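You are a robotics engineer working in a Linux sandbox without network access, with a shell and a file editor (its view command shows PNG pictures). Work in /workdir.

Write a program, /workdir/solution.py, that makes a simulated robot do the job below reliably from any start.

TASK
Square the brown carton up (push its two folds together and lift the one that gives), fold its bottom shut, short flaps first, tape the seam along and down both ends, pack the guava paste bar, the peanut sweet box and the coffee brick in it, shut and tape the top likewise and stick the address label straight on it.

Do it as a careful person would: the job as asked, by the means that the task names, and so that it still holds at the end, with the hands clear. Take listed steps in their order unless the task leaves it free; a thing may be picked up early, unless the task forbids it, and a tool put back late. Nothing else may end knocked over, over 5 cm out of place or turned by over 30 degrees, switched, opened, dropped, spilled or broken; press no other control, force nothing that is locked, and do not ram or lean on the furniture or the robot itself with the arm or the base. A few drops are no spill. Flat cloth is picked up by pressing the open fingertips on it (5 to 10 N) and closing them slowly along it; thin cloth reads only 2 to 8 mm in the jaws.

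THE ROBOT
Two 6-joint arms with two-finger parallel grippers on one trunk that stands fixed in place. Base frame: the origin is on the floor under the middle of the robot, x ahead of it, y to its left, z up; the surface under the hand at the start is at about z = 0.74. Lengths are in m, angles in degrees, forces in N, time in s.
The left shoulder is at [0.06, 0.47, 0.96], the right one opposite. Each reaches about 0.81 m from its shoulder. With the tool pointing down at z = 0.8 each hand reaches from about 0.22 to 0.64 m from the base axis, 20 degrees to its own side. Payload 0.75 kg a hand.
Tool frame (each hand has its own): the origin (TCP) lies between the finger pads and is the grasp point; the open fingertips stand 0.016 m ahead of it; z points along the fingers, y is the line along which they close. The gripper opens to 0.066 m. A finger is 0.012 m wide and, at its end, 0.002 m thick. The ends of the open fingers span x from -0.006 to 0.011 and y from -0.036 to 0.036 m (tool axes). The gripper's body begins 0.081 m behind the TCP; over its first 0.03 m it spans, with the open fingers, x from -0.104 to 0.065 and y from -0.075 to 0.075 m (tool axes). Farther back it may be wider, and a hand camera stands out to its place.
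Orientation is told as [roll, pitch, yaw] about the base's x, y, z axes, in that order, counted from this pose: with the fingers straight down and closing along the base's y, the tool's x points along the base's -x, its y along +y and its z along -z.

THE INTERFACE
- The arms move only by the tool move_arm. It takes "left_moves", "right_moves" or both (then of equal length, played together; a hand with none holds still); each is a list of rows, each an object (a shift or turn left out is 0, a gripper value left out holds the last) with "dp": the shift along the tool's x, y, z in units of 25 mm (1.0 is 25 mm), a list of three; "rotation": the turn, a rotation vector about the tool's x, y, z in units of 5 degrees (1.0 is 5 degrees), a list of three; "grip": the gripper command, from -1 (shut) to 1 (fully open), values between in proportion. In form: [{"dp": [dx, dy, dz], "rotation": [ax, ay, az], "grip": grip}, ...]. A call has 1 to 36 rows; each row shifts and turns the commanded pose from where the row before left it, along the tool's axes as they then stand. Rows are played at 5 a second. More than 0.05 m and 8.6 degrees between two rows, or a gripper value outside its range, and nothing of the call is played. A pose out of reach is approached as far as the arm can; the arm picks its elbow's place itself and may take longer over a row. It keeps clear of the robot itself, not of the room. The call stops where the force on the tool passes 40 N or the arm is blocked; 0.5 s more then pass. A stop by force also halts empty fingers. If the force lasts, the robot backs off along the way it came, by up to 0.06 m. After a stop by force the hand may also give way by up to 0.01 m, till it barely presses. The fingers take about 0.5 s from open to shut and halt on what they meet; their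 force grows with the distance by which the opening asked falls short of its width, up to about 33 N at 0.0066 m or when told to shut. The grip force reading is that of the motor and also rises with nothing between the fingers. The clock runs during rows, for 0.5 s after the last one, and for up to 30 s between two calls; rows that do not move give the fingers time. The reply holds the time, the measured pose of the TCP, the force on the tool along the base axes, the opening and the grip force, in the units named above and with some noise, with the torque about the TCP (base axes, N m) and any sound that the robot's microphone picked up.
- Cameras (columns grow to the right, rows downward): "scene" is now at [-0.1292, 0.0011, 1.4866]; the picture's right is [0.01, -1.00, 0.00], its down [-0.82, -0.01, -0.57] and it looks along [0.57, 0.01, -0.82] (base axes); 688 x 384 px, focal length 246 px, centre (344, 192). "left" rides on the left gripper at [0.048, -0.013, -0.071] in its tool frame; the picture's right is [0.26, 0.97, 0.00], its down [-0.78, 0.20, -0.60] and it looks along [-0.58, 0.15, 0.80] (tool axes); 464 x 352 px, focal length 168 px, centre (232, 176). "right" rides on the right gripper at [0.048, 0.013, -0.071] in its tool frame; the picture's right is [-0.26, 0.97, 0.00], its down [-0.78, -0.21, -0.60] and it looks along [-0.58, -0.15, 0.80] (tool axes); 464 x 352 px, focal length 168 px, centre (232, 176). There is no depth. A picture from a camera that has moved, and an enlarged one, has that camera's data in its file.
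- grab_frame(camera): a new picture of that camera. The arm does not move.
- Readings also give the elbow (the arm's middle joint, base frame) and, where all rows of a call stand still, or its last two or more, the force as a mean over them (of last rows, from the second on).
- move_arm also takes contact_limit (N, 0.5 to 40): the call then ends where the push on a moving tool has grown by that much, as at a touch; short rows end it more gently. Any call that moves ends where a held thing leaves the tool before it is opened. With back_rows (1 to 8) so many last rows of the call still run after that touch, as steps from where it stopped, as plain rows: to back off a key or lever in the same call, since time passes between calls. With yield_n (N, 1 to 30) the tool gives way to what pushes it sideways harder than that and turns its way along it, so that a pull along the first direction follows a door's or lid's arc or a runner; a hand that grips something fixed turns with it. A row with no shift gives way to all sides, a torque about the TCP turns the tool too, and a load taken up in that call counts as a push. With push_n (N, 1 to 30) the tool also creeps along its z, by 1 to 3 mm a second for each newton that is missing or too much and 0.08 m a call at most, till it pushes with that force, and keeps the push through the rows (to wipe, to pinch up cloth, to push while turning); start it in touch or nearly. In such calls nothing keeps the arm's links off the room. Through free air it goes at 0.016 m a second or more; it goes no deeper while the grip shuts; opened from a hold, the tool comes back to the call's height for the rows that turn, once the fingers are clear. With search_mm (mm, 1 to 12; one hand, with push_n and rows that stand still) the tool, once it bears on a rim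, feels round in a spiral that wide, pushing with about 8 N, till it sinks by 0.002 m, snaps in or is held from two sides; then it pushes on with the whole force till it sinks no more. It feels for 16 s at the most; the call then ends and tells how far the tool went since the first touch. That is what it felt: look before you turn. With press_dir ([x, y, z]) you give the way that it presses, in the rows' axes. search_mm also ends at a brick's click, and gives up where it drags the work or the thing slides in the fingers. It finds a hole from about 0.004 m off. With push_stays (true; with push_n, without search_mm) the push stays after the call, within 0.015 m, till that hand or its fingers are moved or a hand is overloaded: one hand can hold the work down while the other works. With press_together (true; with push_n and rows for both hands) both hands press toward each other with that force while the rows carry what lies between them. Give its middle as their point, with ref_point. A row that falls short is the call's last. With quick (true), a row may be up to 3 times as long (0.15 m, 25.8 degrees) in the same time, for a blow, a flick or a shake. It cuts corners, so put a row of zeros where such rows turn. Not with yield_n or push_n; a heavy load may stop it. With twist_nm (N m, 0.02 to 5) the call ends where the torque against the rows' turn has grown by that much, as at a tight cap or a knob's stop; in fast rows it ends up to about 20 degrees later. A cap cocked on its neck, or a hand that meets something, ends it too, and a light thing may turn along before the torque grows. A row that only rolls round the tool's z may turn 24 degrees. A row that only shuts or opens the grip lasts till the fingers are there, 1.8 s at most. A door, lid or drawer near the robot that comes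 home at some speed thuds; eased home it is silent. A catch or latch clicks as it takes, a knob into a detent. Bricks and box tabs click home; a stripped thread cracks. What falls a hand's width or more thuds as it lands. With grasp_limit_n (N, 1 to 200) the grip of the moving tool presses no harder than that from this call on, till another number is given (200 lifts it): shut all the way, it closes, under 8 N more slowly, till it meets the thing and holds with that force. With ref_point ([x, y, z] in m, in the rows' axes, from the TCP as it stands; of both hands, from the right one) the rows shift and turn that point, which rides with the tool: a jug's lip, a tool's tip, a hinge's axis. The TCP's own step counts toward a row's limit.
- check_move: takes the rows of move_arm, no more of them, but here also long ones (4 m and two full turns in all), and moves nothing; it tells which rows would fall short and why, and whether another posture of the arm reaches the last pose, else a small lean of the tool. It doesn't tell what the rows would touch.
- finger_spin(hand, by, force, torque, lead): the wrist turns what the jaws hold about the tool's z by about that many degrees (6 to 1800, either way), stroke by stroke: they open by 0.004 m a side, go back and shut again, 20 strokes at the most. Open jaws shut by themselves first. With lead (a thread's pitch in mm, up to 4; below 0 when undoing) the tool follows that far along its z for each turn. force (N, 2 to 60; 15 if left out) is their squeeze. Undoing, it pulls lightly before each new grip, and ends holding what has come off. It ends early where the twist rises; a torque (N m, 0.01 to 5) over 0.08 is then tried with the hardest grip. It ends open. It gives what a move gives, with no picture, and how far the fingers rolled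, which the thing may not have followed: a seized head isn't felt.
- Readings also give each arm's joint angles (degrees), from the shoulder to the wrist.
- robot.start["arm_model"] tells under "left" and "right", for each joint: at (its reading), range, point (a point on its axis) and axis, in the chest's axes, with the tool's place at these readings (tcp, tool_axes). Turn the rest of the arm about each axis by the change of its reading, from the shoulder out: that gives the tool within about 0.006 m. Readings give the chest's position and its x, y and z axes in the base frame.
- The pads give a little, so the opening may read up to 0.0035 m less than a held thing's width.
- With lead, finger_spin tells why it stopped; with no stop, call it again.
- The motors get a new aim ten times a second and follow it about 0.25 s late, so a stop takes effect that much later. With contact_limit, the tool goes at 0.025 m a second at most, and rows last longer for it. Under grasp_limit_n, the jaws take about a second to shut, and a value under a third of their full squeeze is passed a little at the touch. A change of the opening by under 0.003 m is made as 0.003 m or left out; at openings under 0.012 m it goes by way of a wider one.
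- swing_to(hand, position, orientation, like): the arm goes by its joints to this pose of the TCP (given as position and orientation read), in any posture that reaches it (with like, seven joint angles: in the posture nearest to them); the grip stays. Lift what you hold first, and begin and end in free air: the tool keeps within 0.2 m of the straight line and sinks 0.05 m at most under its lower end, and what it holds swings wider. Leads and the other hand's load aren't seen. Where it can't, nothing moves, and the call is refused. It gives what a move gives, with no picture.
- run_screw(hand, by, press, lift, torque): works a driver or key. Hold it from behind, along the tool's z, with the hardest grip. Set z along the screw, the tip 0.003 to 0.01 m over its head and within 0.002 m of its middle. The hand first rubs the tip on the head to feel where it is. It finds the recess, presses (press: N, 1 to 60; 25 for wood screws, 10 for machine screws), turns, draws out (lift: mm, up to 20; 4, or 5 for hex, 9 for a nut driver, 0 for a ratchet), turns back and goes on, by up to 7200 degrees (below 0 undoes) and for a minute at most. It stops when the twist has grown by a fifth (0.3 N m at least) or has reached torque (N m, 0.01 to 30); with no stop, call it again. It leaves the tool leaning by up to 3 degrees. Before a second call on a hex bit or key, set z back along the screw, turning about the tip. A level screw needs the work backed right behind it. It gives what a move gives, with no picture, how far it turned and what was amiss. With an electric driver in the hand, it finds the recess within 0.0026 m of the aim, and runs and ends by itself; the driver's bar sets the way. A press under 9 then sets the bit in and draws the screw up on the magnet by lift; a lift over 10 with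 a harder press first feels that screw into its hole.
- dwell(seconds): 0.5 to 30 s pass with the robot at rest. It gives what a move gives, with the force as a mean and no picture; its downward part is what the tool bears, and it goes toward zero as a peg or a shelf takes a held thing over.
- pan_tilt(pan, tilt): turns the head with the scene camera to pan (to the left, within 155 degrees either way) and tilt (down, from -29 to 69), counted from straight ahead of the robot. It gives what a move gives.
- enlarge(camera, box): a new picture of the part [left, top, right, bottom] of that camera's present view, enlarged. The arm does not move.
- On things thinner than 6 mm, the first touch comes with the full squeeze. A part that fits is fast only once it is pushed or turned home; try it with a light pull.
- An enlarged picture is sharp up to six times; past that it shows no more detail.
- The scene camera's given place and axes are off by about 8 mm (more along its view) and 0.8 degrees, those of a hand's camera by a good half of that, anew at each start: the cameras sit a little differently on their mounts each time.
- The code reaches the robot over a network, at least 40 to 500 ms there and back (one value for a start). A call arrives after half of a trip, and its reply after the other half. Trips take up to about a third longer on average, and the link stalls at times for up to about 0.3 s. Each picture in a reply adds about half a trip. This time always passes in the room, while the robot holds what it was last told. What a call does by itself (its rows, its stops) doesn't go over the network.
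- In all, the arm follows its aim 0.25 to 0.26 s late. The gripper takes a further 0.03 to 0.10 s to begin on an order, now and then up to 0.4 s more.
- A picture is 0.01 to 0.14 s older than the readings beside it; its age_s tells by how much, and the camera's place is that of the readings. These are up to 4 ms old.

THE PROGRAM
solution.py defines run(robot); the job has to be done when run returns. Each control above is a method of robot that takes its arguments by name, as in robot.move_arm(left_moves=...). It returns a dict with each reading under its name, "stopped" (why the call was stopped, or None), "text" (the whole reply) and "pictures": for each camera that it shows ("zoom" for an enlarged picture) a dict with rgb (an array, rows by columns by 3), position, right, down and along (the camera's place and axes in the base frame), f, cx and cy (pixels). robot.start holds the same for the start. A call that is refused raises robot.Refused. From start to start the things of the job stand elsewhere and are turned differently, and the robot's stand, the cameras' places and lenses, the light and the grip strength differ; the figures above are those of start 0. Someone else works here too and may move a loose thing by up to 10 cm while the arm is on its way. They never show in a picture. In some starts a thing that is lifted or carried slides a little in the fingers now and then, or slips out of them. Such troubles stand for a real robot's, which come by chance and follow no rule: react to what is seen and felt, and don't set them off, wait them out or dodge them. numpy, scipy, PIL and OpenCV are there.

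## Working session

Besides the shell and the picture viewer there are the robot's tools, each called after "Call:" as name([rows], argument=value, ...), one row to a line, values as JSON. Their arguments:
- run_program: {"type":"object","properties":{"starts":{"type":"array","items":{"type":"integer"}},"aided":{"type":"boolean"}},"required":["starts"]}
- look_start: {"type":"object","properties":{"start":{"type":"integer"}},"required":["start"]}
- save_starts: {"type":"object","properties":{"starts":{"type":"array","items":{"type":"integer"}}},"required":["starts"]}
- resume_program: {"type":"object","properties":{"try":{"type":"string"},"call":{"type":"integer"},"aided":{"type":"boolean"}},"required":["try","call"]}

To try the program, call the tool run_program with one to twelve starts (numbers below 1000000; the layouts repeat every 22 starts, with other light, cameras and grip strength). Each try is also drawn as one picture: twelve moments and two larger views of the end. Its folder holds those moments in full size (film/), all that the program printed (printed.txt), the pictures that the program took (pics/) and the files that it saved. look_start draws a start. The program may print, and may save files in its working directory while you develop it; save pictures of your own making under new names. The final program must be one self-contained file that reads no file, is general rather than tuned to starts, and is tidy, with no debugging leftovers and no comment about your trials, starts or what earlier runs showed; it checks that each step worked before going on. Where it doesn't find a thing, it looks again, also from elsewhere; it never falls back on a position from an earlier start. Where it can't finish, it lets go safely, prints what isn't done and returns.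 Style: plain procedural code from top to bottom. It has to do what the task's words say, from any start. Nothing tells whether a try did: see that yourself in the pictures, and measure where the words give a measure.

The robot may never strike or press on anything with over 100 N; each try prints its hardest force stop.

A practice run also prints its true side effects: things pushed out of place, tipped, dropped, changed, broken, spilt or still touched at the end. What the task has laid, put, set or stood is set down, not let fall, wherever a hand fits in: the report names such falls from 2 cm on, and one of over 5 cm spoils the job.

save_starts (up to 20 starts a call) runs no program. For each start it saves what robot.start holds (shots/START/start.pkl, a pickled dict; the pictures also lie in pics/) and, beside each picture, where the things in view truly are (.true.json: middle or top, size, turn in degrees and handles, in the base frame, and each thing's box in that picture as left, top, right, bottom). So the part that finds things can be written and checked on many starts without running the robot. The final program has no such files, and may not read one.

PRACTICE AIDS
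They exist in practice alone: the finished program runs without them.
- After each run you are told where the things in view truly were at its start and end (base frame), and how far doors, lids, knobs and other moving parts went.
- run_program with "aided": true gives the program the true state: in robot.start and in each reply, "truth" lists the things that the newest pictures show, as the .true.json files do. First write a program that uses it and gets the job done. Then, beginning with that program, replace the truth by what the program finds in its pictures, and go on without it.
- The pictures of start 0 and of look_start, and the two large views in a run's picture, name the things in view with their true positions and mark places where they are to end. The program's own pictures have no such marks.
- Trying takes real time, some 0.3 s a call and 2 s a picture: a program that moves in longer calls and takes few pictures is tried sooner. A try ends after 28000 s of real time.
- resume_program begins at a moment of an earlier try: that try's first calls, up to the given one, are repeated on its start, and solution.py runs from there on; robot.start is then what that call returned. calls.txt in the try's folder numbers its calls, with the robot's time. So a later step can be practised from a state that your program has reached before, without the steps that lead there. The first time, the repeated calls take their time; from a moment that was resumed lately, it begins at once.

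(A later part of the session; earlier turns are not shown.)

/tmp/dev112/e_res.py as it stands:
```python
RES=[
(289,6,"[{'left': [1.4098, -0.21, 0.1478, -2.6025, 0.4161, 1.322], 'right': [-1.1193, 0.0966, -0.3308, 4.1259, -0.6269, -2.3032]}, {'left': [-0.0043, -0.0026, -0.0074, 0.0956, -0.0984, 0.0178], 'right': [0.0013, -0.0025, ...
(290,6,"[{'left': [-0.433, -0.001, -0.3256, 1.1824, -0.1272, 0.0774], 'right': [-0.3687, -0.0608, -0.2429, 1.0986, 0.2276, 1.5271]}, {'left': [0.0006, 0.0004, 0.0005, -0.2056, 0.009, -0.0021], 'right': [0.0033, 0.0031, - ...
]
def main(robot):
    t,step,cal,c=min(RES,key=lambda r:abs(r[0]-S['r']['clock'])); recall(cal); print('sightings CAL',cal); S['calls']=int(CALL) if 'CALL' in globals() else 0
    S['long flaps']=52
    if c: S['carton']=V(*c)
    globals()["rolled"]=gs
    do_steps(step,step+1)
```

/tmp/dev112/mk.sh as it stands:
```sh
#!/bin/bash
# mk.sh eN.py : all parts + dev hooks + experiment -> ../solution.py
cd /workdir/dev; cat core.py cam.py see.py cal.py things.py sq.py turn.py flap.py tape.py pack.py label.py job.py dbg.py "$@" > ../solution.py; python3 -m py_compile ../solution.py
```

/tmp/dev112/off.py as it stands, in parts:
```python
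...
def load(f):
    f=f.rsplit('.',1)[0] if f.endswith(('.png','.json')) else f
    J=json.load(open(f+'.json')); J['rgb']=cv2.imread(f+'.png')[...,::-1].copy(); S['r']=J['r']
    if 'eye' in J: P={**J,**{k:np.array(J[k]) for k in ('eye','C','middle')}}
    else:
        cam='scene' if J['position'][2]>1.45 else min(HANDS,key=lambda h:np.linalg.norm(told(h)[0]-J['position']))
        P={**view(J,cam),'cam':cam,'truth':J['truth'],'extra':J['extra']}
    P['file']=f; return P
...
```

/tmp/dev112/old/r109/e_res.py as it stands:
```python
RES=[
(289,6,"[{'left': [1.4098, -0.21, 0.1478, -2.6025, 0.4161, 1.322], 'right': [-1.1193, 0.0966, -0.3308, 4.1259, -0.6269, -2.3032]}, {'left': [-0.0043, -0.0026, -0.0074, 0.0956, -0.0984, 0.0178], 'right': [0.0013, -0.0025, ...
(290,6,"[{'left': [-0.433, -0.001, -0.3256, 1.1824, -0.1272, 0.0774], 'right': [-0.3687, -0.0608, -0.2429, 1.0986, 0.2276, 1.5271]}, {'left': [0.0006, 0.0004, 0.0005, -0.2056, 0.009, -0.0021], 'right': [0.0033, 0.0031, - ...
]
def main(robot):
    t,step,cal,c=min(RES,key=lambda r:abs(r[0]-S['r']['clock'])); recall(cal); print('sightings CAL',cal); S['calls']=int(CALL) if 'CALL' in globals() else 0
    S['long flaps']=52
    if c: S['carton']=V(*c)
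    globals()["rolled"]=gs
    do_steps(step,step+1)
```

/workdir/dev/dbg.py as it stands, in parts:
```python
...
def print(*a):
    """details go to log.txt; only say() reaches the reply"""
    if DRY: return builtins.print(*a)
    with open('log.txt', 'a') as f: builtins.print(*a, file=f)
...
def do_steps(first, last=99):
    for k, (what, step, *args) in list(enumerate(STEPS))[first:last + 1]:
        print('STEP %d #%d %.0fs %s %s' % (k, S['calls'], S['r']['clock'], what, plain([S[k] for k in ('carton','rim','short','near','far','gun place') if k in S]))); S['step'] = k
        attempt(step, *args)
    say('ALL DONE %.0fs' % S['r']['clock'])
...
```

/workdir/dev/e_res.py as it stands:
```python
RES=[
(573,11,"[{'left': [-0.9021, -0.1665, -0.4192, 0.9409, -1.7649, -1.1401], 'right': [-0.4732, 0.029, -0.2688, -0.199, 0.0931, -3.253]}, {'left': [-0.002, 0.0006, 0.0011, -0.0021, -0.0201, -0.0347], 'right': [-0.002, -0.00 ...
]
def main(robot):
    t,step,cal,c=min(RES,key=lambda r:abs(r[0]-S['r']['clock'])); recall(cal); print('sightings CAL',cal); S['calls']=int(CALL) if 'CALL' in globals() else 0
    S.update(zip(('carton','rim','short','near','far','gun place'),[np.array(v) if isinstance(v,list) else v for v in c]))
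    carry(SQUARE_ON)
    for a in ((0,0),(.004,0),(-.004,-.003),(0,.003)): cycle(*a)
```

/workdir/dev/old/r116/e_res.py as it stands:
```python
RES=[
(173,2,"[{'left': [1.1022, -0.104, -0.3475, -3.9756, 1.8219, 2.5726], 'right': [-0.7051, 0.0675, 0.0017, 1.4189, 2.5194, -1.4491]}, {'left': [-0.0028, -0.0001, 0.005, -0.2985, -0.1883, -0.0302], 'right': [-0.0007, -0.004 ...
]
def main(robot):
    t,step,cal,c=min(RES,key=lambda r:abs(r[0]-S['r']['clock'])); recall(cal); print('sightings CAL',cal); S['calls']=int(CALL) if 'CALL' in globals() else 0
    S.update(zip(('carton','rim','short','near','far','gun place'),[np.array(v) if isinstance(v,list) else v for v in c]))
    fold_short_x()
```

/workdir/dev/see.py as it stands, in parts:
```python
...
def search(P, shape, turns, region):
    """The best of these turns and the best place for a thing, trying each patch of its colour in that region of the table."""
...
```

View /tmp/m.png

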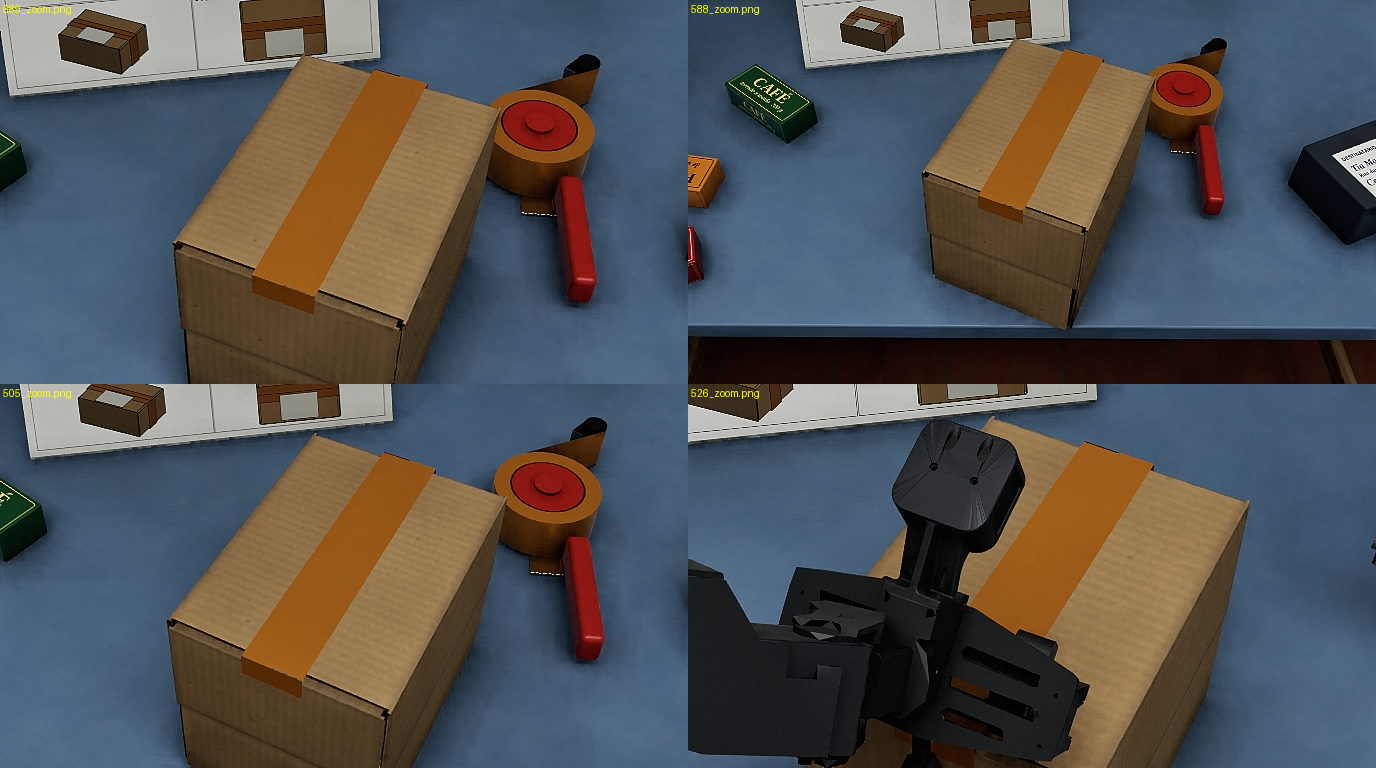

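```bash
cd /workdir/dev; cat res.sh; cat > e_t.py <<'EOF'
def main(robot):
    global GIVE_UP
    GIVE_UP = 4
    do_steps(0, 5)
EOF
./mk.sh e_t.py; cat lg.sh; cat k35.py
```

```text
#!/bin/bash
# res.sh 'python body' run:start:step ... : build a solution that resumes at the beginning of those steps
cd /workdir/dev; body="$1"; shift
python3 - "$body" "$@" > e_res.py <<'P'
import sys,re
print('RES=[')
for a in sys.argv[2:]:
    run,start,step=a.split(':'); log=open(f'../runs/{run}_start{start}/log.txt').read()
    cal=re.findall(r'CAL (.*)',log)[-1]; m=re.findall(r'STEP %s #(\d+) (\d+)s[^\[\n]*(\[.*\])?'%step,log)[0]
    print('(%s,%s,%r,%s),'%(m[1],step,cal,m[2])); print(f'{run}_start{start} call {m[0]} ({m[1]} s)',file=sys.stderr)
print(''']
def main(robot):
    t,step,cal,c=min(RES,key=lambda r:abs(r[0]-S['r']['clock'])); recall(cal); print('sightings CAL',cal); S['calls']=int(CALL) if 'CALL' in globals() else 0
    S.update(zip(('carton','rim','short','near','far','gun place'),[np.array(v) if isinstance(v,list) else v for v in c]))''')
print('    '+sys.argv[1].replace('\n','\n    '))
P
./mk.sh $EXTRA e_res.py
#!/bin/bash
# lg.sh run start first [last]: log of these steps, without the routine sightings
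awk -v a="$3" -v b="${4:-99}" '/^STEP/{k=$2} k>=a&&k<=b' /workdir/runs/$1_start$2/log.txt | grep -v '^sightings' | grep -vE 'seen.*moved \[ *-?[0-3] +-?[0-3] +-?[0-2]( +-?[0-2])?\] vis (0.[6-9]|1).*col (0.9|1)' | sed 's/  */ /g' | cut -c1-${W:-170}
exec(open('off.py').read())
src=open('dbg.py').read(); exec(src[src.index('CAL={'):src.index('def plain')])
o,m=CAL[5]; S['offset']={h:V(*o[h]) for h in HANDS}; S['mount']={c:V(*m[c]) for c in m}
ims=[]
L=[('064_start5/s01_near',INVERTED,(0.387,0.012,63)),('092_start5/s05_done',UPRIGHT,(0.418,-0.039,66)),('080_start5/s03_done',UPRIGHT,(0.417,-0.016,58)),('102_start5/s03_taped',INVERTED,(0.408,-0.047,62)),('106_start5/s04_taped',INVERTED,(0.408,-0.047,62))]
if len(sys.argv)>1: L=[(a,INVERTED if r=='b' else UPRIGHT,TAPING) for a,r in zip(sys.argv[1::2],sys.argv[2::2])] if (TAPING:=(0.41,-0.04,63)) else 0
for f,rim,g in L:
    P=load('../runs/'+f); x=fit([P],carton(rim,90,90,90),V(*g),V(0.008,0.008,4)); print(f,x*(1000,1000,1))
    m=V(*x[:2],TABLE+rim+0.002); n,t=along(x[2]),along(x[2]+90)
    e,u=np.meshgrid(np.arange(-0.14,0.19,0.0005),np.arange(0.1,-0.1,-0.0005),indexing='ij')
    pts=m+np.minimum(e,0.1235)[...,None]*t+u[...,None]*n-np.maximum(e-0.1235,0)[...,None]*Z
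    im=cv2.remap(P['rgb'],project(P,pts).astype('f'),None,cv2.INTER_CUBIC)
    im[::4,200]=(0,0,255)
    for k in range(-120,121,20): im[(k+140)*2,196:205]=(0,0,255)
    ims.append(im)
show(ims,len(ims))
```

Call:
run_program(starts=[1004], aided=true)

```text
start 1004: the program ran to its end; ended at 554 s after 292 calls; force stops 0; side effects: none; picture: runs/139_start1004/film.png
truly, at the start (base frame, m): guava paste bar middle [0.367, 0.407, 0.759], turned 110.0 degrees; brown carton inside top [0.426, 0.087, 0.828], turned -97.0 degrees; peanut sweet box middle [0.501, 0.428, 0.759], turned 81.0 degrees; coffee brick middle [0.641, 0.323, 0.761], turned -129.0 degrees; address label middle [0.456, -0.474, 0.815], turned -66.0 degrees; brown carton left bottom flap middle [0.385, 0.128, 0.749], turned to 0.0 degrees (shut 90.0, open 0.0); brown carton back bottom flap middle [0.357, -0.075, 0.752], turned to 0.0 degrees (shut 90.0, open 0.0); brown carton left wall middle [0.475, 0.117, 0.749], turned to 2.0 degrees (shut 90.0, open 0.0); brown carton front bottom flap middle [0.377, 0.093, 0.742], turned to 0.0 degrees (shut 90.0, open 0.0); brown carton back wall middle [0.45, -0.087, 0.752], turned to 178.0 degrees (shut 90.0, open 0.0); brown carton left top flap middle [0.564, 0.106, 0.749], turned to 0.0 degrees (shut 90.0, open 0.0); brown carton front top flap middle [0.564, 0.07, 0.742], turned to 0.0 degrees (shut 90.0, open 0.0); brown carton back top flap middle [0.543, -0.098, 0.752], turned to 0.0 degrees (shut 90.0, open 0.0)
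truly, at the end (base frame, m): brown carton middle [0.369, -0.116, 0.876], turned -27.0 degrees; guava paste bar middle [0.367, 0.407, 0.759], turned 110.0 degrees; brown carton inside top [0.409, -0.039, 0.921], turned -27.0 degrees; peanut sweet box middle [0.501, 0.428, 0.759], turned 81.0 degrees; coffee brick middle [0.641, 0.323, 0.761], turned -129.0 degrees; address label middle [0.456, -0.474, 0.815], turned -66.0 degrees; label feeder middle [0.48, -0.464, 0.777], turned -66.0 degrees
truly, parts that move: brown carton left bottom flap turns from 90 (shut) to 0 (open) degrees: 0 at the start, 0 to 143.5 on the way, 93 at the end; brown carton back bottom flap turns from 90 (shut) to 0 (open) degrees: 0 at the start, 0 to 90.5 on the way, 90.5 at the end; brown carton left wall turns from 90 (shut) to 0 (open) degrees: 2 at the start, 2 to 135 on the way, 90 at the end; brown carton front bottom flap turns from 90 (shut) to 0 (open) degrees: 0 at the start, 0 to 90.4 on the way, 90.3 at the end; brown carton back wall turns from 90 (shut) to 0 (open) degrees: 178 at the start, 45 to 178 on the way, 90 at the end; brown carton left top flap turns from 90 (shut) to 0 (open) degrees: 0 at the start, 0 to 0 on the way, -0 at the end; brown carton front top flap turns from 90 (shut) to 0 (open) degrees: 0 at the start, -0.8 to 1.5 on the way, 0.1 at the end; brown carton back top flap turns from 90 (shut) to 0 (open) degrees: 0 at the start, -1.8 to 2 on the way, 0.3 at the end
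TROUBLE #206 388s the roller is not on the carton | tape:1335 run_tape:1291 roll_on:1270
ALL DONE 551s
```

```bash
cd /workdir/dev; W=170 ./lg.sh 139 1004 5; python3 - <<'EOF'
import json,glob
for f in sorted(glob.glob('../runs/138_start1004/pics/*.json'))[-3:]: print(f, list(json.load(open(f)).keys()))
EOF
ls ../runs/138_start1004; sed -n 226,290p ../runs/138_start1004/calls.txt | tr '\n' ';' | cut -c1-1800
```

```text
STEP 5 #164 306s taping the bottom [[0.4075041435092066, -0.043289907748669004, 61.247733044358355], 0.187, 80, 52, 52]
 seen red3 scene [ 593 -280 -7] moved [0 4 3] vis 0.98 col 0.94 spilt 0.06
 slant 20
 seen stays red3 right [ 588 -275 -8] moved [-5 5 0] vis 0.98 col 0.96 spilt 0.00
shut 317s |r 538 -286 760 lag 1,0,3 F0,-0,5 w21.8 
eased 322s |r 539 -286 928 lag 0,1,5 F2,-0,-9 w21.8 
eased 324s |r 538 -286 929 lag 1,0,4 F6,3,-6 w21.8 
held 343s |l 330 -10 947 lag 0,0,0 F-0,-1,21 w42.9 br[358, -113, 876] -28.0 
 seam [-0.002 -0. ] 0.39440498
 gun [ 9.126 0.421 -3.261 -2.318 -0.652 -1.991] [0.842 0.83 0.082]
 roll -180,-62,3 at -181,-196,-72 F 0,0,-3 w21.8 
 roll -126,-53,3 at -118,3,-50 F -11,12,-4 w21.8 HEARD rip
 roll -126,-33,3 at -114,4,-25 F -2,-8,-8 w22.1 HEARD rip
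 roll -126,-12,3 at -111,5,-2 F 2,-13,-10 w22.1 HEARD rip
 roll -130,20,3 at -126,4,27 F 7,-13,-12 w21.8 HEARD rip
 roll -105,22,0 at -105,2,15 F -9,18,2 w21.8 
 roll -100,12,0 at -118,-4,-2 F -7,9,1 w21.8 HEARD rip
 roll -80,12,0 at -112,-11,-30 F -12,15,0 w22.1 HEARD rip
laid 384s |r 540 -279 759 lag -5,-5,10 F-6,-3,8 w21.8 HEARD snap
TROUBLE #206 388s the roller is not on the carton | tape:1335 run_tape:1291 roll_on:1270
at 388s |l 330 -10 946 lag -0,1,1 F-2,-0,23 w42.9 |r 536 -278 899 lag -1,-6,15 F-0,1,-4 w52.8 
 seen red3 scene [ 597 -274 -7] moved [1 5 3] vis 0.98 col 0.93 spilt 0.06
 slant 20
 seen stays red3 right [ 593 -269 -7] moved [-4 5 -1] vis 0.98 col 0.96 spilt 0.00
shut 413s |r 545 -280 762 lag -1,-0,1 F0,1,7 w21.8 
eased 418s |r 545 -279 929 lag -1,-2,4 F1,0,-9 w21.8 
eased 420s |r 546 -278 930 lag -2,-2,3 F4,1,-8 w21.8 
held 440s |l 330 -10 946 lag 0,0,0 F-1,-0,22 w42.9 in[399, -36, 921] -28.0 
 seam [-0.002 -0.4 ] 0.36026764
 gun [ 5.801 0.501 -3.287 -1.863 -2.336 -1.593] [0.834 0.805 0.089]
 roll -180,-62,3 at -187,-185,-69 F 2,-1,-4 w21.8 
 roll -126,-53,3 at -120,2,-50 F -12,15,-1 w21.8 HEARD rip
 roll -126,-33,3 at -116,3,-23 F 1,-11,-9 w21.8 HEARD rip
 roll -126,-12,3 at -114,3,-2 F 1,-13,-10 w21.8 HEARD rip
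 roll -130,20,3 at -129,3,27 F 7,-14,-12 w21.8 
 roll -105,22,0 at -104,-0,16 F -9,19,4 w21.8 
 roll -100,12,0 at -100,4,13 F -2,2,4 w21.8 HEARD rip
 roll -80,12,0 at -83,5,12 F -5,9,12 w21.8 HEARD rip
 roll -60,12,0 at -63,4,12 F -5,10,11 w21.8 HEARD rip
 roll -40,12,0 at -42,5,13 F -4,8,10 w21.8 HEARD rip
 roll -20,12,0 at -23,5,13 F -4,8,11 w21.8 HEARD rip
 roll 0,12,0 at -1,6,13 F -3,8,11 w21.8 HEARD rip
 roll 20,12,0 at 20,6,13 F -4,8,10 w21.8 HEARD rip
 roll 40,12,0 at 40,6,13 F -2,6,10 w21.8 HEARD rip
 roll 60,12,0 at 61,5,13 F -3,8,10 w21.8 HEARD rip
 roll 80,12,0 at 83,7,13 F -2,5,10 w21.8 HEARD rip
 roll 95,12,0 at 96,6,13 F -2,8,10 w21.8 HEARD rip
 roll 111,12,0 at 110,6,14 F -2,6,13 w21.8 
 roll 111,12,0 at 110,6,14 F -3,6,11 w21.8 
 roll 111,12,0 at 110,6,13 F -2,7,13 w21.8 
 roll 111,36,0 at 114,2,19 F -0,-11,-9 w21.8 HEARD rip
 roll 148,-16,56 at 149,4,-32 F 3,1,-2 w21.8 
 roll 146,-26,56 at 149,5,-32 F 9,7,-3 w21.8 
 roll 130,-28,56 at 140,8,-23 F 15,9,-4 w22.7 HEARD rip
 roll 130,-50,56 at 137,9,-38 F 10,0,2 w23.0 HEARD rip
 roll 128,-50,46 at 133,9,-42 F 15,11,-4 w23.0 
 roll 128,-50,38 at 134,9,-42 F 15,9,-2 w23.0 HEARD snap
 roll 128,-50,32 at 135,9,-42 F 13,10,-0 w23.0 
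 roll 130,35,55 at 120,4,38 F 6,8,-6 w23.4 
laid 535s |r 545 -282 762 lag -7,-3,10 F-7,-3,9 w21.8 
 seen red3 scene [ 599 -276 -7] moved [1 6 3] vis 0.98 col 0.93 spilt 0.06
 gun back [11.211 -0.913 1.369]
 seen brown5 scene [413 -47 63] moved [ 9 -3 1] vis 0.79 col 0.98 spilt 0.00
 tape [0.366 0.343 0.342 0.353 0.352 0.353 0.348 0.35 0.356 0.361 0.347 0.354 0.414 0.4 ]
ALL DONE 551s
../runs/138_start1004/pics/587_zoom.json ['position', 'right', 'down', 'along', 'f', 'cx', 'cy', 'age_s']
../runs/138_start1004/pics/588_zoom.json ['position', 'right', 'down', 'along', 'f', 'cx', 'cy', 'age_s']
../runs/138_start1004/pics/589_zoom.json ['position', 'right', 'down', 'along', 'f', 'cx', 'cy', 'age_s']
calls.txt
film
film.png
pics
printed.txt
solution.py
226 429.4 s move_arm;227 432.2 s move_arm;228 432.5 s enlarge;229 433.2 s enlarge;230 433.9 s grab_frame;231 434.4 s enlarge;232 439.0 s move_arm;233 440.3 s move_arm;234 443.0 s move_arm;235 444.7 s move_arm;236 446.9 s move_arm;237 449.2 s move_arm;238 450.7 s move_arm;239 453.3 s move_arm;240 455.0 s move_arm;241 456.5 s move_arm;242 458.2 s move_arm;243 459.9 s move_arm;244 461.6 s move_arm;245 463.4 s move_arm;246 465.9 s move_arm;247 468.9 s swing_to;248 470.6 s move_arm;249 472.4 s move_arm;250 474.1 s move_arm;251 475.8 s move_arm;252 477.4 s move_arm;253 479.1 s move_arm;254 481.8 s move_arm;255 483.6 s move_arm;256 485.3 s move_arm;257 487.0 s move_arm;258 488.3 s move_arm;259 489.6 s move_arm;260 491.4 s move_arm;261 499.1 s move_arm;262 500.6 s move_arm;263 502.5 s move_arm;264 503.8 s move_arm;265 505.9 s move_arm;266 507.2 s move_arm;267 509.8 s move_arm;268 511.9 s move_arm;269 513.8 s move_arm;270 517.5 s move_arm;271 518.6 s move_arm;272 521.5 s move_arm;273 526.0 s move_arm;274 527.9 s move_arm;275 530.8 s move_arm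;276 533.9 s move_arm;277 535.6 s move_arm;278 537.1 s move_arm;279 538.8 s move_arm;280 540.3 s move_arm;281 541.8 s move_arm;282 543.9 s swing_to;283 545.2 s move_arm;284 546.7 s move_arm;285 549.6 s swing_to;286 550.0 s grab_frame;287 550.7 s enlarge;288 551.4 s enlarge;289 552.1 s enlarge;290 552.8 s enlarge;
```

```bash
cd /workdir/dev; cat > k80.py <<'EOF'
import re,glob,sys
for f in sorted(sum([glob.glob(f'../runs/{r}_start*/log.txt') for r in sys.argv[1:]],[])):
    log=open(f).read()
    for blk in re.split(r'\n(?=held )',log)[1:]:
        blk=blk.split('\nSTEP')[0]; g=re.search(r'gun \[(.*?)\]',blk); top='T' if int(re.search(r'\|l \S+ \S+ (\d+)',blk)[1])<900 else 'B'
        def at(key,k=-1):
            m=re.findall(r'roll '+key+r' at (\S+)',blk); return m[k] if m else '-'
        def n(key): return ''.join('r' if 'rip' in l else '.' for l in re.findall(r'roll '+key+' .*',blk))
        t=re.search(r'tape \[(.*?)\]',blk); t=t and ''.join('#' if float(x)>0.1 else '_' for x in t[1].split())
        print(f.split('/')[2].replace('_start',':'),top,g and ','.join('%.0f'%float(x) for x in g[1].split()),'| far',at('-126,-53,3'),at('-126,-12,3'),'| top',at('-105,22,0'),at('-100,12,0'),'| near',at('146,-26,56'),at('130,-28,56'),n('130,-28,56'),at('130,-50,56'),n('130,-50,56'),at('128,-50,32'),t)
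EOF
python3 k80.py 137 139
```

```text
137:44 B 5,1,2,-1,-2,0 | far -123,2,-50 -118,5,1 | top -103,0,15 -98,6,12 | near 143,6,-27 136,7,-30 r 135,7,-47 r 127,10,-46 ##############
137:44 T 3,1,7,-1,-5,1 | far -123,3,-49 -121,4,-7 | top -102,2,14 -102,8,13 | near 145,6,-31 135,8,-23 r 134,9,-42 r 127,11,-44 ##############
137:45 B 3,1,10,-1,-5,1 | far -125,3,-50 -117,5,-2 | top -105,4,18 -99,6,11 | near 142,6,-26 132,7,-29 r 132,7,-49 r 125,10,-48 ##############
137:45 T 9,1,1,-1,-0,-1 | far -127,1,-49 -123,2,-7 | top -104,3,20 -100,5,11 | near 141,4,-30 130,7,-23 r 129,8,-39 r 123,8,-40 ##############
137:47 B 7,1,-0,-1,-1,0 | far -101,9,-46 -99,9,0 | top -105,2,17 -99,6,16 | near 145,5,-29 128,7,-24 r 124,10,-38 .. 121,10,-36 ##############
137:47 T 4,1,-0,-1,-2,0 | far -108,6,-48 -106,10,-4 | top -103,2,18 -100,7,16 | near 147,9,-26 128,10,-22 r 128,11,-41 r 122,13,-38 ##############
137:51 B 4,-0,-0,-1,-2,1 | far -109,6,-48 -107,5,-2 | top -104,0,17 -95,5,16 | near 148,5,-25 143,6,-31 r 142,7,-51 r 136,10,-48 ##############
137:51 T 4,-0,-2,-1,-1,1 | far -121,3,-49 -118,5,-7 | top -103,3,19 -97,9,15 | near 145,7,-28 140,9,-27 r 139,11,-42 r 131,11,-43 ##############
137:54 B 4,0,3,-1,-3,0 | far -122,1,-50 -117,3,-4 | top -104,1,17 -99,5,13 | near 144,3,-25 137,6,-23 r 137,6,-41 r 130,8,-43 ##############
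137:54 T 4,0,1,-1,-2,-0 | far -125,2,-49 -121,2,-7 | top -105,2,19 -101,6,12 | near 144,6,-28 137,9,-23 r 137,10,-40 r 127,10,-45 ##############
137:55 B 5,2,-1,-0,-1,0 | far -122,5,-43 -115,9,7 | top -107,2,17 -100,8,14 | near 141,7,-28 136,7,-34 r 135,9,-53 r 129,12,-47 ##############
137:55 T 6,2,0,-2,-0,-0 | far -121,2,-47 -118,3,-6 | top -103,1,17 -101,8,14 | near 146,6,-30 137,8,-25 r 136,10,-42 r 128,10,-45 ##############
137:56 B 5,-0,1,-1,-1,-0 | far -119,3,-50 -116,5,-2 | top -104,2,17 -97,8,11 | near 146,5,-30 136,7,-28 r 136,8,-45 r 128,8,-47 ##############
137:56 T 5,-0,1,-1,-1,-0 | far -124,3,-48 -121,5,-6 | top -104,3,20 -99,6,12 | near 144,7,-31 135,8,-25 r 133,11,-42 r 126,11,-44 ##############
137:57 B 6,1,-1,-1,-0,-1 | far -110,5,-48 -109,6,-3 | top -104,1,17 -98,5,15 | near 144,7,-25 136,7,-26 r 134,8,-44 r 125,10,-42 ##############
137:57 T 7,0,-1,-1,0,-0 | far -122,2,-48 -116,3,-7 | top -103,1,22 -100,5,15 | near 144,9,-27 134,9,-23 r 133,11,-41 r 124,12,-41 ##############
137:58 B 2,-1,-2,1,-4,1 | far -124,2,-50 -117,5,-1 | top -106,2,16 -99,6,12 | near 144,3,-24 138,5,-34 r 138,6,-54 r 132,9,-49 ##############
137:58 T 1,-0,-1,-0,-5,0 | far -123,1,-51 -119,2,-7 | top -105,-0,19 -102,8,13 | near 147,11,-14 144,14,-11 .. 142,19,-20 .. 139,30,-7 #############_
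137:58 T 1,-0,-3,0,-5,1 | far -122,2,-48 -120,3,-6 | top -107,0,16 -122,-7,0 | near - -  -  - #############_
137:58 T 2,-0,-3,0,-4,1 | far -122,3,-48 -119,4,-5 | top -107,3,14 -109,9,13 | near 147,6,-28 141,8,-24 r 139,9,-42 r 133,11,-45 ##############
137:59 B 6,1,-2,-0,-1,1 | far -121,3,-46 -114,4,-1 | top -106,1,18 -101,5,15 | near 145,6,-26 137,8,-21 r 133,10,-41 r 127,12,-40 ##############
137:59 T 5,1,-1,-1,-1,1 | far -122,3,-49 -113,6,-7 | top -106,3,19 -100,8,15 | near 143,5,-27 137,9,-22 r 135,9,-42 r 127,10,-43 ##############
137:60 B 4,-1,0,-1,-1,1 | far -107,7,-47 -106,7,-1 | top -104,2,16 -97,7,15 | near 146,7,-31 136,8,-25 r 134,11,-43 r 128,11,-43 ##############
137:60 T 4,-0,-1,-0,-1,1 | far -120,4,-48 -114,5,-7 | top -102,2,17 -99,9,15 | near 146,7,-28 135,7,-24 r 131,9,-42 r 125,10,-42 ##############
137:61 B 8,-1,6,-1,-2,-1 | far -112,9,-46 -107,11,0 | top -109,3,19 -99,7,19 | near 144,5,-23 138,7,-19 r 136,10,-35 r 127,11,-39 ##############
137:61 T 7,-1,2,-3,-1,-1 | far -127,-1,-50 -122,2,-7 | top -104,1,19 -100,7,11 | near 144,6,-34 131,10,-24 r 129,10,-40 r 125,12,-41 ##############
139:1004 B 9,0,-3,-2,-1,-2 | far -118,3,-50 -111,5,-2 | top -105,2,15 -118,-4,-2 | near - -  -  - None
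139:1004 B 6,1,-3,-2,-2,-2 | far -120,2,-50 -114,3,-2 | top -104,-0,16 -100,4,13 | near 149,5,-32 140,8,-23 r 137,9,-38 r 135,9,-42 ##############
```

```bash
cd /workdir/dev; grep -h "roll -105,22,0" ../runs/137_start*/log.txt | awk '{print $6}' | tr '\n' ' '; ./res.sh "globals().update(rolled=gs,GIVE_UP=2); do_steps(5,5)" 139:1004:5 137:58:5 137:51:5 137:47:5
```

```text
-9,18,4 -9,14,-2 -10,18,5 -8,13,-2 -10,17,4 -7,13,-4 -3,7,-4 -8,15,-3 -10,19,4 -8,14,-2 -9,19,3 -4,7,-5 -6,14,-0 -8,15,-2 -7,15,2 -7,11,-3 -5,16,1 -7,15,-1 -7,15,-2 -8,16,-2 -9,16,2 -9,16,-0 -8,16,2 -9,14,-1 -9,18,5 -7,13,-3 139_start1004 call 164 (306 s)
137_start58 call 164 (248 s)
137_start51 call 179 (292 s)
137_start47 call 162 (241 s)
```

Call:
resume_program(try="139_start1004", call=164, aided=true)

```text
start 1004: the program ran to its end; ended at 554 s after 155 calls; force stops 1, the hardest at 40 N; side effects: yd carton back bottom is still touched; picture: runs/140_start1004/film.png
truly, at the start (base frame, m): guava paste bar middle [0.367, 0.407, 0.759], turned 110.0 degrees; brown carton inside top [0.426, 0.087, 0.828], turned -97.0 degrees; peanut sweet box middle [0.501, 0.428, 0.759], turned 81.0 degrees; coffee brick middle [0.641, 0.323, 0.761], turned -129.0 degrees; address label middle [0.456, -0.474, 0.815], turned -66.0 degrees; brown carton left bottom flap middle [0.385, 0.128, 0.749], turned to 0.0 degrees (shut 90.0, open 0.0); brown carton back bottom flap middle [0.357, -0.075, 0.752], turned to 0.0 degrees (shut 90.0, open 0.0); brown carton left wall middle [0.475, 0.117, 0.749], turned to 2.0 degrees (shut 90.0, open 0.0); brown carton front bottom flap middle [0.377, 0.093, 0.742], turned to 0.0 degrees (shut 90.0, open 0.0); brown carton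 back wall middle [0.45, -0.087, 0.752], turned to 178.0 degrees (shut 90.0, open 0.0); brown carton left top flap middle [0.564, 0.106, 0.749], turned to 0.0 degrees (shut 90.0, open 0.0); brown carton front top flap middle [0.564, 0.07, 0.742], turned to 0.0 degrees (shut 90.0, open 0.0); brown carton back top flap middle [0.543, -0.098, 0.752], turned to 0.0 degrees (shut 90.0, open 0.0)
truly, at the end (base frame, m): brown carton middle [0.375, -0.121, 0.876], turned -26.0 degrees; guava paste bar middle [0.367, 0.407, 0.759], turned 110.0 degrees; brown carton inside top [0.413, -0.043, 0.921], turned -26.0 degrees; peanut sweet box middle [0.501, 0.428, 0.759], turned 81.0 degrees; coffee brick middle [0.641, 0.323, 0.761], turned -129.0 degrees; address label middle [0.456, -0.474, 0.815], turned -66.0 degrees; brown carton left bottom flap middle [0.342, -0.009, 0.921], turned to 92.6 degrees (shut 90.0, open 0.0); brown carton left wall middle [0.303, 0.01, 0.876], turned to 90.2 degrees (shut 90.0, open 0.0); brown carton front bottom flap middle [0.394, -0.083, 0.927], turned to 90.3 degrees (shut 90.0, open 0.0); brown carton back bottom flap middle [0.431, -0.004, 0.927], turned to 90.4 degrees (shut 90.0, open 0.0); brown carton right bottom flap middle [0.484, -0.078, 0.922], turned to 92.2 degrees (shut 90.0, open 0.0); red tape gun middle [0.61, -0.271, 0.769], turned -8.0 degrees; brown carton left top flap middle [0.303, 0.01, 0.787], turned to -0.0 degrees (shut 90.0, open 0.0); brown carton right wall middle [0.523, -0.096, 0.876], turned to 90.2 degrees (shut 90.0, open 0.0); brown carton front top flap middle [0.376, -0.12, 0.783], turned to 1.5 degrees (shut 90.0, open 0.0); brown carton back top flap middle [0.45, 0.036, 0.783], turned to -0.4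 degrees (shut 90.0, open 0.0)
truly, parts that move: brown carton left bottom flap turns from 90 (shut) to 0 (open) degrees: 0 at the start, 0 to 143.9 on the way, 92.6 at the end; brown carton back bottom flap turns from 90 (shut) to 0 (open) degrees: 0 at the start, 0 to 90.7 on the way, 90.4 at the end; brown carton left wall turns from 90 (shut) to 0 (open) degrees: 2 at the start, 2 to 135 on the way, 90.2 at the end; brown carton front bottom flap turns from 90 (shut) to 0 (open) degrees: 0 at the start, 0 to 90.5 on the way, 90.3 at the end; brown carton back wall turns from 90 (shut) to 0 (open) degrees: 178 at the start, 45 to 178 on the way, 89.8 at the end; brown carton left top flap turns from 90 (shut) to 0 (open) degrees: 0 at the start, 0 to 0 on the way, -0 at the end; brown carton front top flap turns from 90 (shut) to 0 (open) degrees: 0 at the start, -1.2 to 4.4 on the way, 1.5 at the end; brown carton back top flap turns from 90 (shut) to 0 (open) degrees: 0 at the start, -3.6 to 2 on the way, -0.4 at the end
TROUBLE #112 476s the tape is not all along the seam and down both ends | tape:1341
TROUBLE #151 553s a move was cut short (stopped in row 2 (right hand): the force on the tool passed its limit at 40 N (the readings are from after the stop)) | tape:1335 run_tape:1284 arrive:387
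ABORT step 5 SystemExit('trouble')
```

Call:
resume_program(try="137_start58", call=164, aided=true)

```text
start 58: the program ran to its end; ended at 450 s after 161 calls; force stops 1, the hardest at 40 N; side effects: yd carton back bottom is still touched; picture: runs/141_start58/film.png
truly, at the start (base frame, m): brown carton middle [0.47, 0.082, 0.742], turned -97.0 degrees; guava paste bar middle [0.367, 0.407, 0.759], turned 110.0 degrees; brown carton inside top [0.426, 0.087, 0.828], turned -97.0 degrees; peanut sweet box middle [0.501, 0.428, 0.759], turned 81.0 degrees; coffee brick middle [0.641, 0.323, 0.761], turned -129.0 degrees; address label middle [0.456, -0.474, 0.815], turned -66.0 degrees; brown carton back bottom flap middle [0.357, -0.075, 0.752], turned to 0.0 degrees (shut 90.0, open 0.0); brown carton back wall middle [0.45, -0.087, 0.752], turned to 178.0 degrees (shut 90.0, open 0.0); brown carton left bottom flap middle [0.385, 0.128, 0.749], turned to 0.0 degrees (shut 90.0, open 0.0); brown carton front bottom flap middle [0.377, 0.093, 0.742], turned to 0.0 degrees (shut 90.0, open 0.0); brown carton left wall middle [0.475, 0.117, 0.749], turned to 2.0 degrees (shut 90.0, open 0.0); brown carton back top flap middle [0.543, -0.098, 0.752], turned to 0.0 degrees (shut 90.0, open 0.0); brown carton left top flap middle [0.564, 0.106, 0.749], turned to 0.0 degrees (shut 90.0, open 0.0); brown carton front top flap middle [0.564, 0.07, 0.742], turned to 0.0 degrees (shut 90.0, open 0.0); red tape gun middle [0.592, -0.272, 0.769], turned -6.0 degrees
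truly, at the end (base frame, m): brown carton middle [0.377, -0.118, 0.876], turned -29.0 degrees; guava paste bar middle [0.367, 0.407, 0.759], turned 110.0 degrees; brown carton inside top [0.418, -0.042, 0.921], turned -29.0 degrees; peanut sweet box middle [0.501, 0.428, 0.759], turned 81.0 degrees; coffee brick middle [0.641, 0.323, 0.761], turned -129.0 degrees; address label middle [0.456, -0.474, 0.815], turned -66.0 degrees; brown carton left bottom flap middle [0.349, -0.004, 0.923], turned to 90.4 degrees (shut 90.0, open 0.0); brown carton left wall middle [0.311, 0.016, 0.876], turned to 90.2 degrees (shut 90.0, open 0.0); brown carton front bottom flap middle [0.398, -0.08, 0.927], turned to 90.2 degrees (shut 90.0, open 0.0); brown carton back bottom flap middle [0.438, -0.003, 0.927], turned to 90.3 degrees (shut 90.0, open 0.0); brown carton right bottom flap middle [0.487, -0.08, 0.923], turned to 90.4 degrees (shut 90.0, open 0.0); red tape gun middle [0.606, -0.276, 0.769], turned -9.0 degrees; brown carton left top flap middle [0.311, 0.016, 0.787], turned to -0.0 degrees (shut 90.0, open 0.0); brown carton right wall middle [0.525, -0.1, 0.876], turned to 90.2 degrees (shut 90.0, open 0.0); brown carton front top flap middle [0.377, -0.118, 0.783], turned to 0.3 degrees (shut 90.0, open 0.0); brown carton right top flap middle [0.525, -0.1, 0.787], turned to -0.1 degrees (shut 90.0, open 0.0)
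truly, parts that move: brown carton back bottom flap turns from 90 (shut) to 0 (open) degrees: 0 at the start, -0.1 to 90.4 on the way, 90.3 at the end; brown carton back wall turns from 90 (shut) to 0 (open) degrees: 178 at the start, 45 to 178 on the way, 89.8 at the end; brown carton left bottom flap turns from 90 (shut) to 0 (open) degrees: 0 at the start, 0 to 142.7 on the way, 90.4 at the end; brown carton front bottom flap turns from 90 (shut) to 0 (open) degrees: 0 at the start, 0 to 90.4 on the way, 90.2 at the end; brown carton left wall turns from 90 (shut) to 0 (open) degrees: 2 at the start, 2 to 135 on the way, 90.2 at the end; brown carton back top flap turns from 90 (shut) to 0 (open) degrees: 0 at the start, -3.4 to 0.9 on the way, 0.3 at the end; brown carton left top flap turns from 90 (shut) to 0 (open) degrees: 0 at the start, 0 to 0 on the way, -0 at the end; brown carton front top flap turns from 90 (shut) to 0 (open) degrees: 0 at the start, -7.3 to 4.6 on the way, 0.3 at the end
TROUBLE #108 380s the tape is not all along the seam and down both ends | tape:1341
TROUBLE #157 449s a move was cut short (stopped in row 4 (right hand): the force on the tool passed its limit at 40 N (the readings are from after the stop)) | tape:1335 run_tape:1290 roll:1264
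ABORT step 5 SystemExit('trouble')
```

Call:
resume_program(try="137_start47", call=162, aided=true)

```text
start 47: the program ran to its end; ended at 505 s after 234 calls; force stops 0; side effects: none; picture: runs/142_start47/film.png
truly, at the start (base frame, m): guava paste bar middle [0.385, 0.406, 0.759], turned 57.0 degrees; brown carton inside top [0.391, 0.114, 0.828], turned -96.0 degrees; peanut sweet box middle [0.532, 0.4, 0.759], turned -79.0 degrees; coffee brick middle [0.676, 0.302, 0.761], turned 1.0 degrees; address label middle [0.487, -0.466, 0.815], turned -85.0 degrees; brown carton back bottom flap middle [0.325, -0.05, 0.752], turned to 0.0 degrees (shut 90.0, open 0.0); brown carton back wall middle [0.418, -0.059, 0.752], turned to 178.0 degrees (shut 90.0, open 0.0); brown carton left bottom flap middle [0.35, 0.154, 0.749], turned to 0.0 degrees (shut 90.0, open 0.0); brown carton back top flap middle [0.512, -0.069, 0.752], turned to 0.0 degrees (shut 90.0, open 0.0); brown carton front bottom flap middle [0.342, 0.119, 0.742], turned to 0.0 degrees (shut 90.0, open 0.0); brown carton left wall middle [0.439, 0.145, 0.749], turned to 2.0 degrees (shut 90.0, open 0.0); brown carton front top flap middle [0.529, 0.1, 0.742], turned to 0.0 degrees (shut 90.0, open 0.0); brown carton left top flap middle [0.529, 0.135, 0.749], turned to 0.0 degrees (shut 90.0, open 0.0); red tape gun middle [0.556, -0.304, 0.769], turned 4.0 degrees
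truly, at the end (base frame, m): brown carton middle [0.348, -0.107, 0.876], turned -30.0 degrees; guava paste bar middle [0.385, 0.406, 0.759], turned 57.0 degrees; brown carton inside top [0.391, -0.032, 0.921], turned -30.0 degrees; peanut sweet box middle [0.532, 0.4, 0.759], turned -79.0 degrees; coffee brick middle [0.676, 0.302, 0.761], turned 1.0 degrees; address label middle [0.487, -0.466, 0.815], turned -85.0 degrees; label feeder middle [0.513, -0.464, 0.777], turned -85.0 degrees
truly, parts that move: brown carton back bottom flap turns from 90 (shut) to 0 (open) degrees: 0 at the start, 0 to 90.5 on the way, 90.4 at the end; brown carton back wall turns from 90 (shut) to 0 (open) degrees: 178 at the start, 45 to 178 on the way, 89.9 at the end; brown carton left bottom flap turns from 90 (shut) to 0 (open) degrees: 0 at the start, 0 to 143.8 on the way, 92.5 at the end; brown carton back top flap turns from 90 (shut) to 0 (open) degrees: 0 at the start, -0.9 to 0.8 on the way, 0.1 at the end; brown carton front bottom flap turns from 90 (shut) to 0 (open) degrees: 0 at the start, -0.4 to 90.4 on the way, 90.3 at the end; brown carton left wall turns from 90 (shut) to 0 (open) degrees: 2 at the start, 2 to 135 on the way, 90.1 at the end; brown carton front top flap turns from 90 (shut) to 0 (open) degrees: 0 at the start, 0 to 6.1 on the way, 0.9 at the end; brown carton left top flap turns from 90 (shut) to 0 (open) degrees: 0 at the start, 0 to 0 on the way, 0 at the end
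TROUBLE #114 372s the tape is not all along the seam and down both ends | tape:1341
ALL DONE 504s
```

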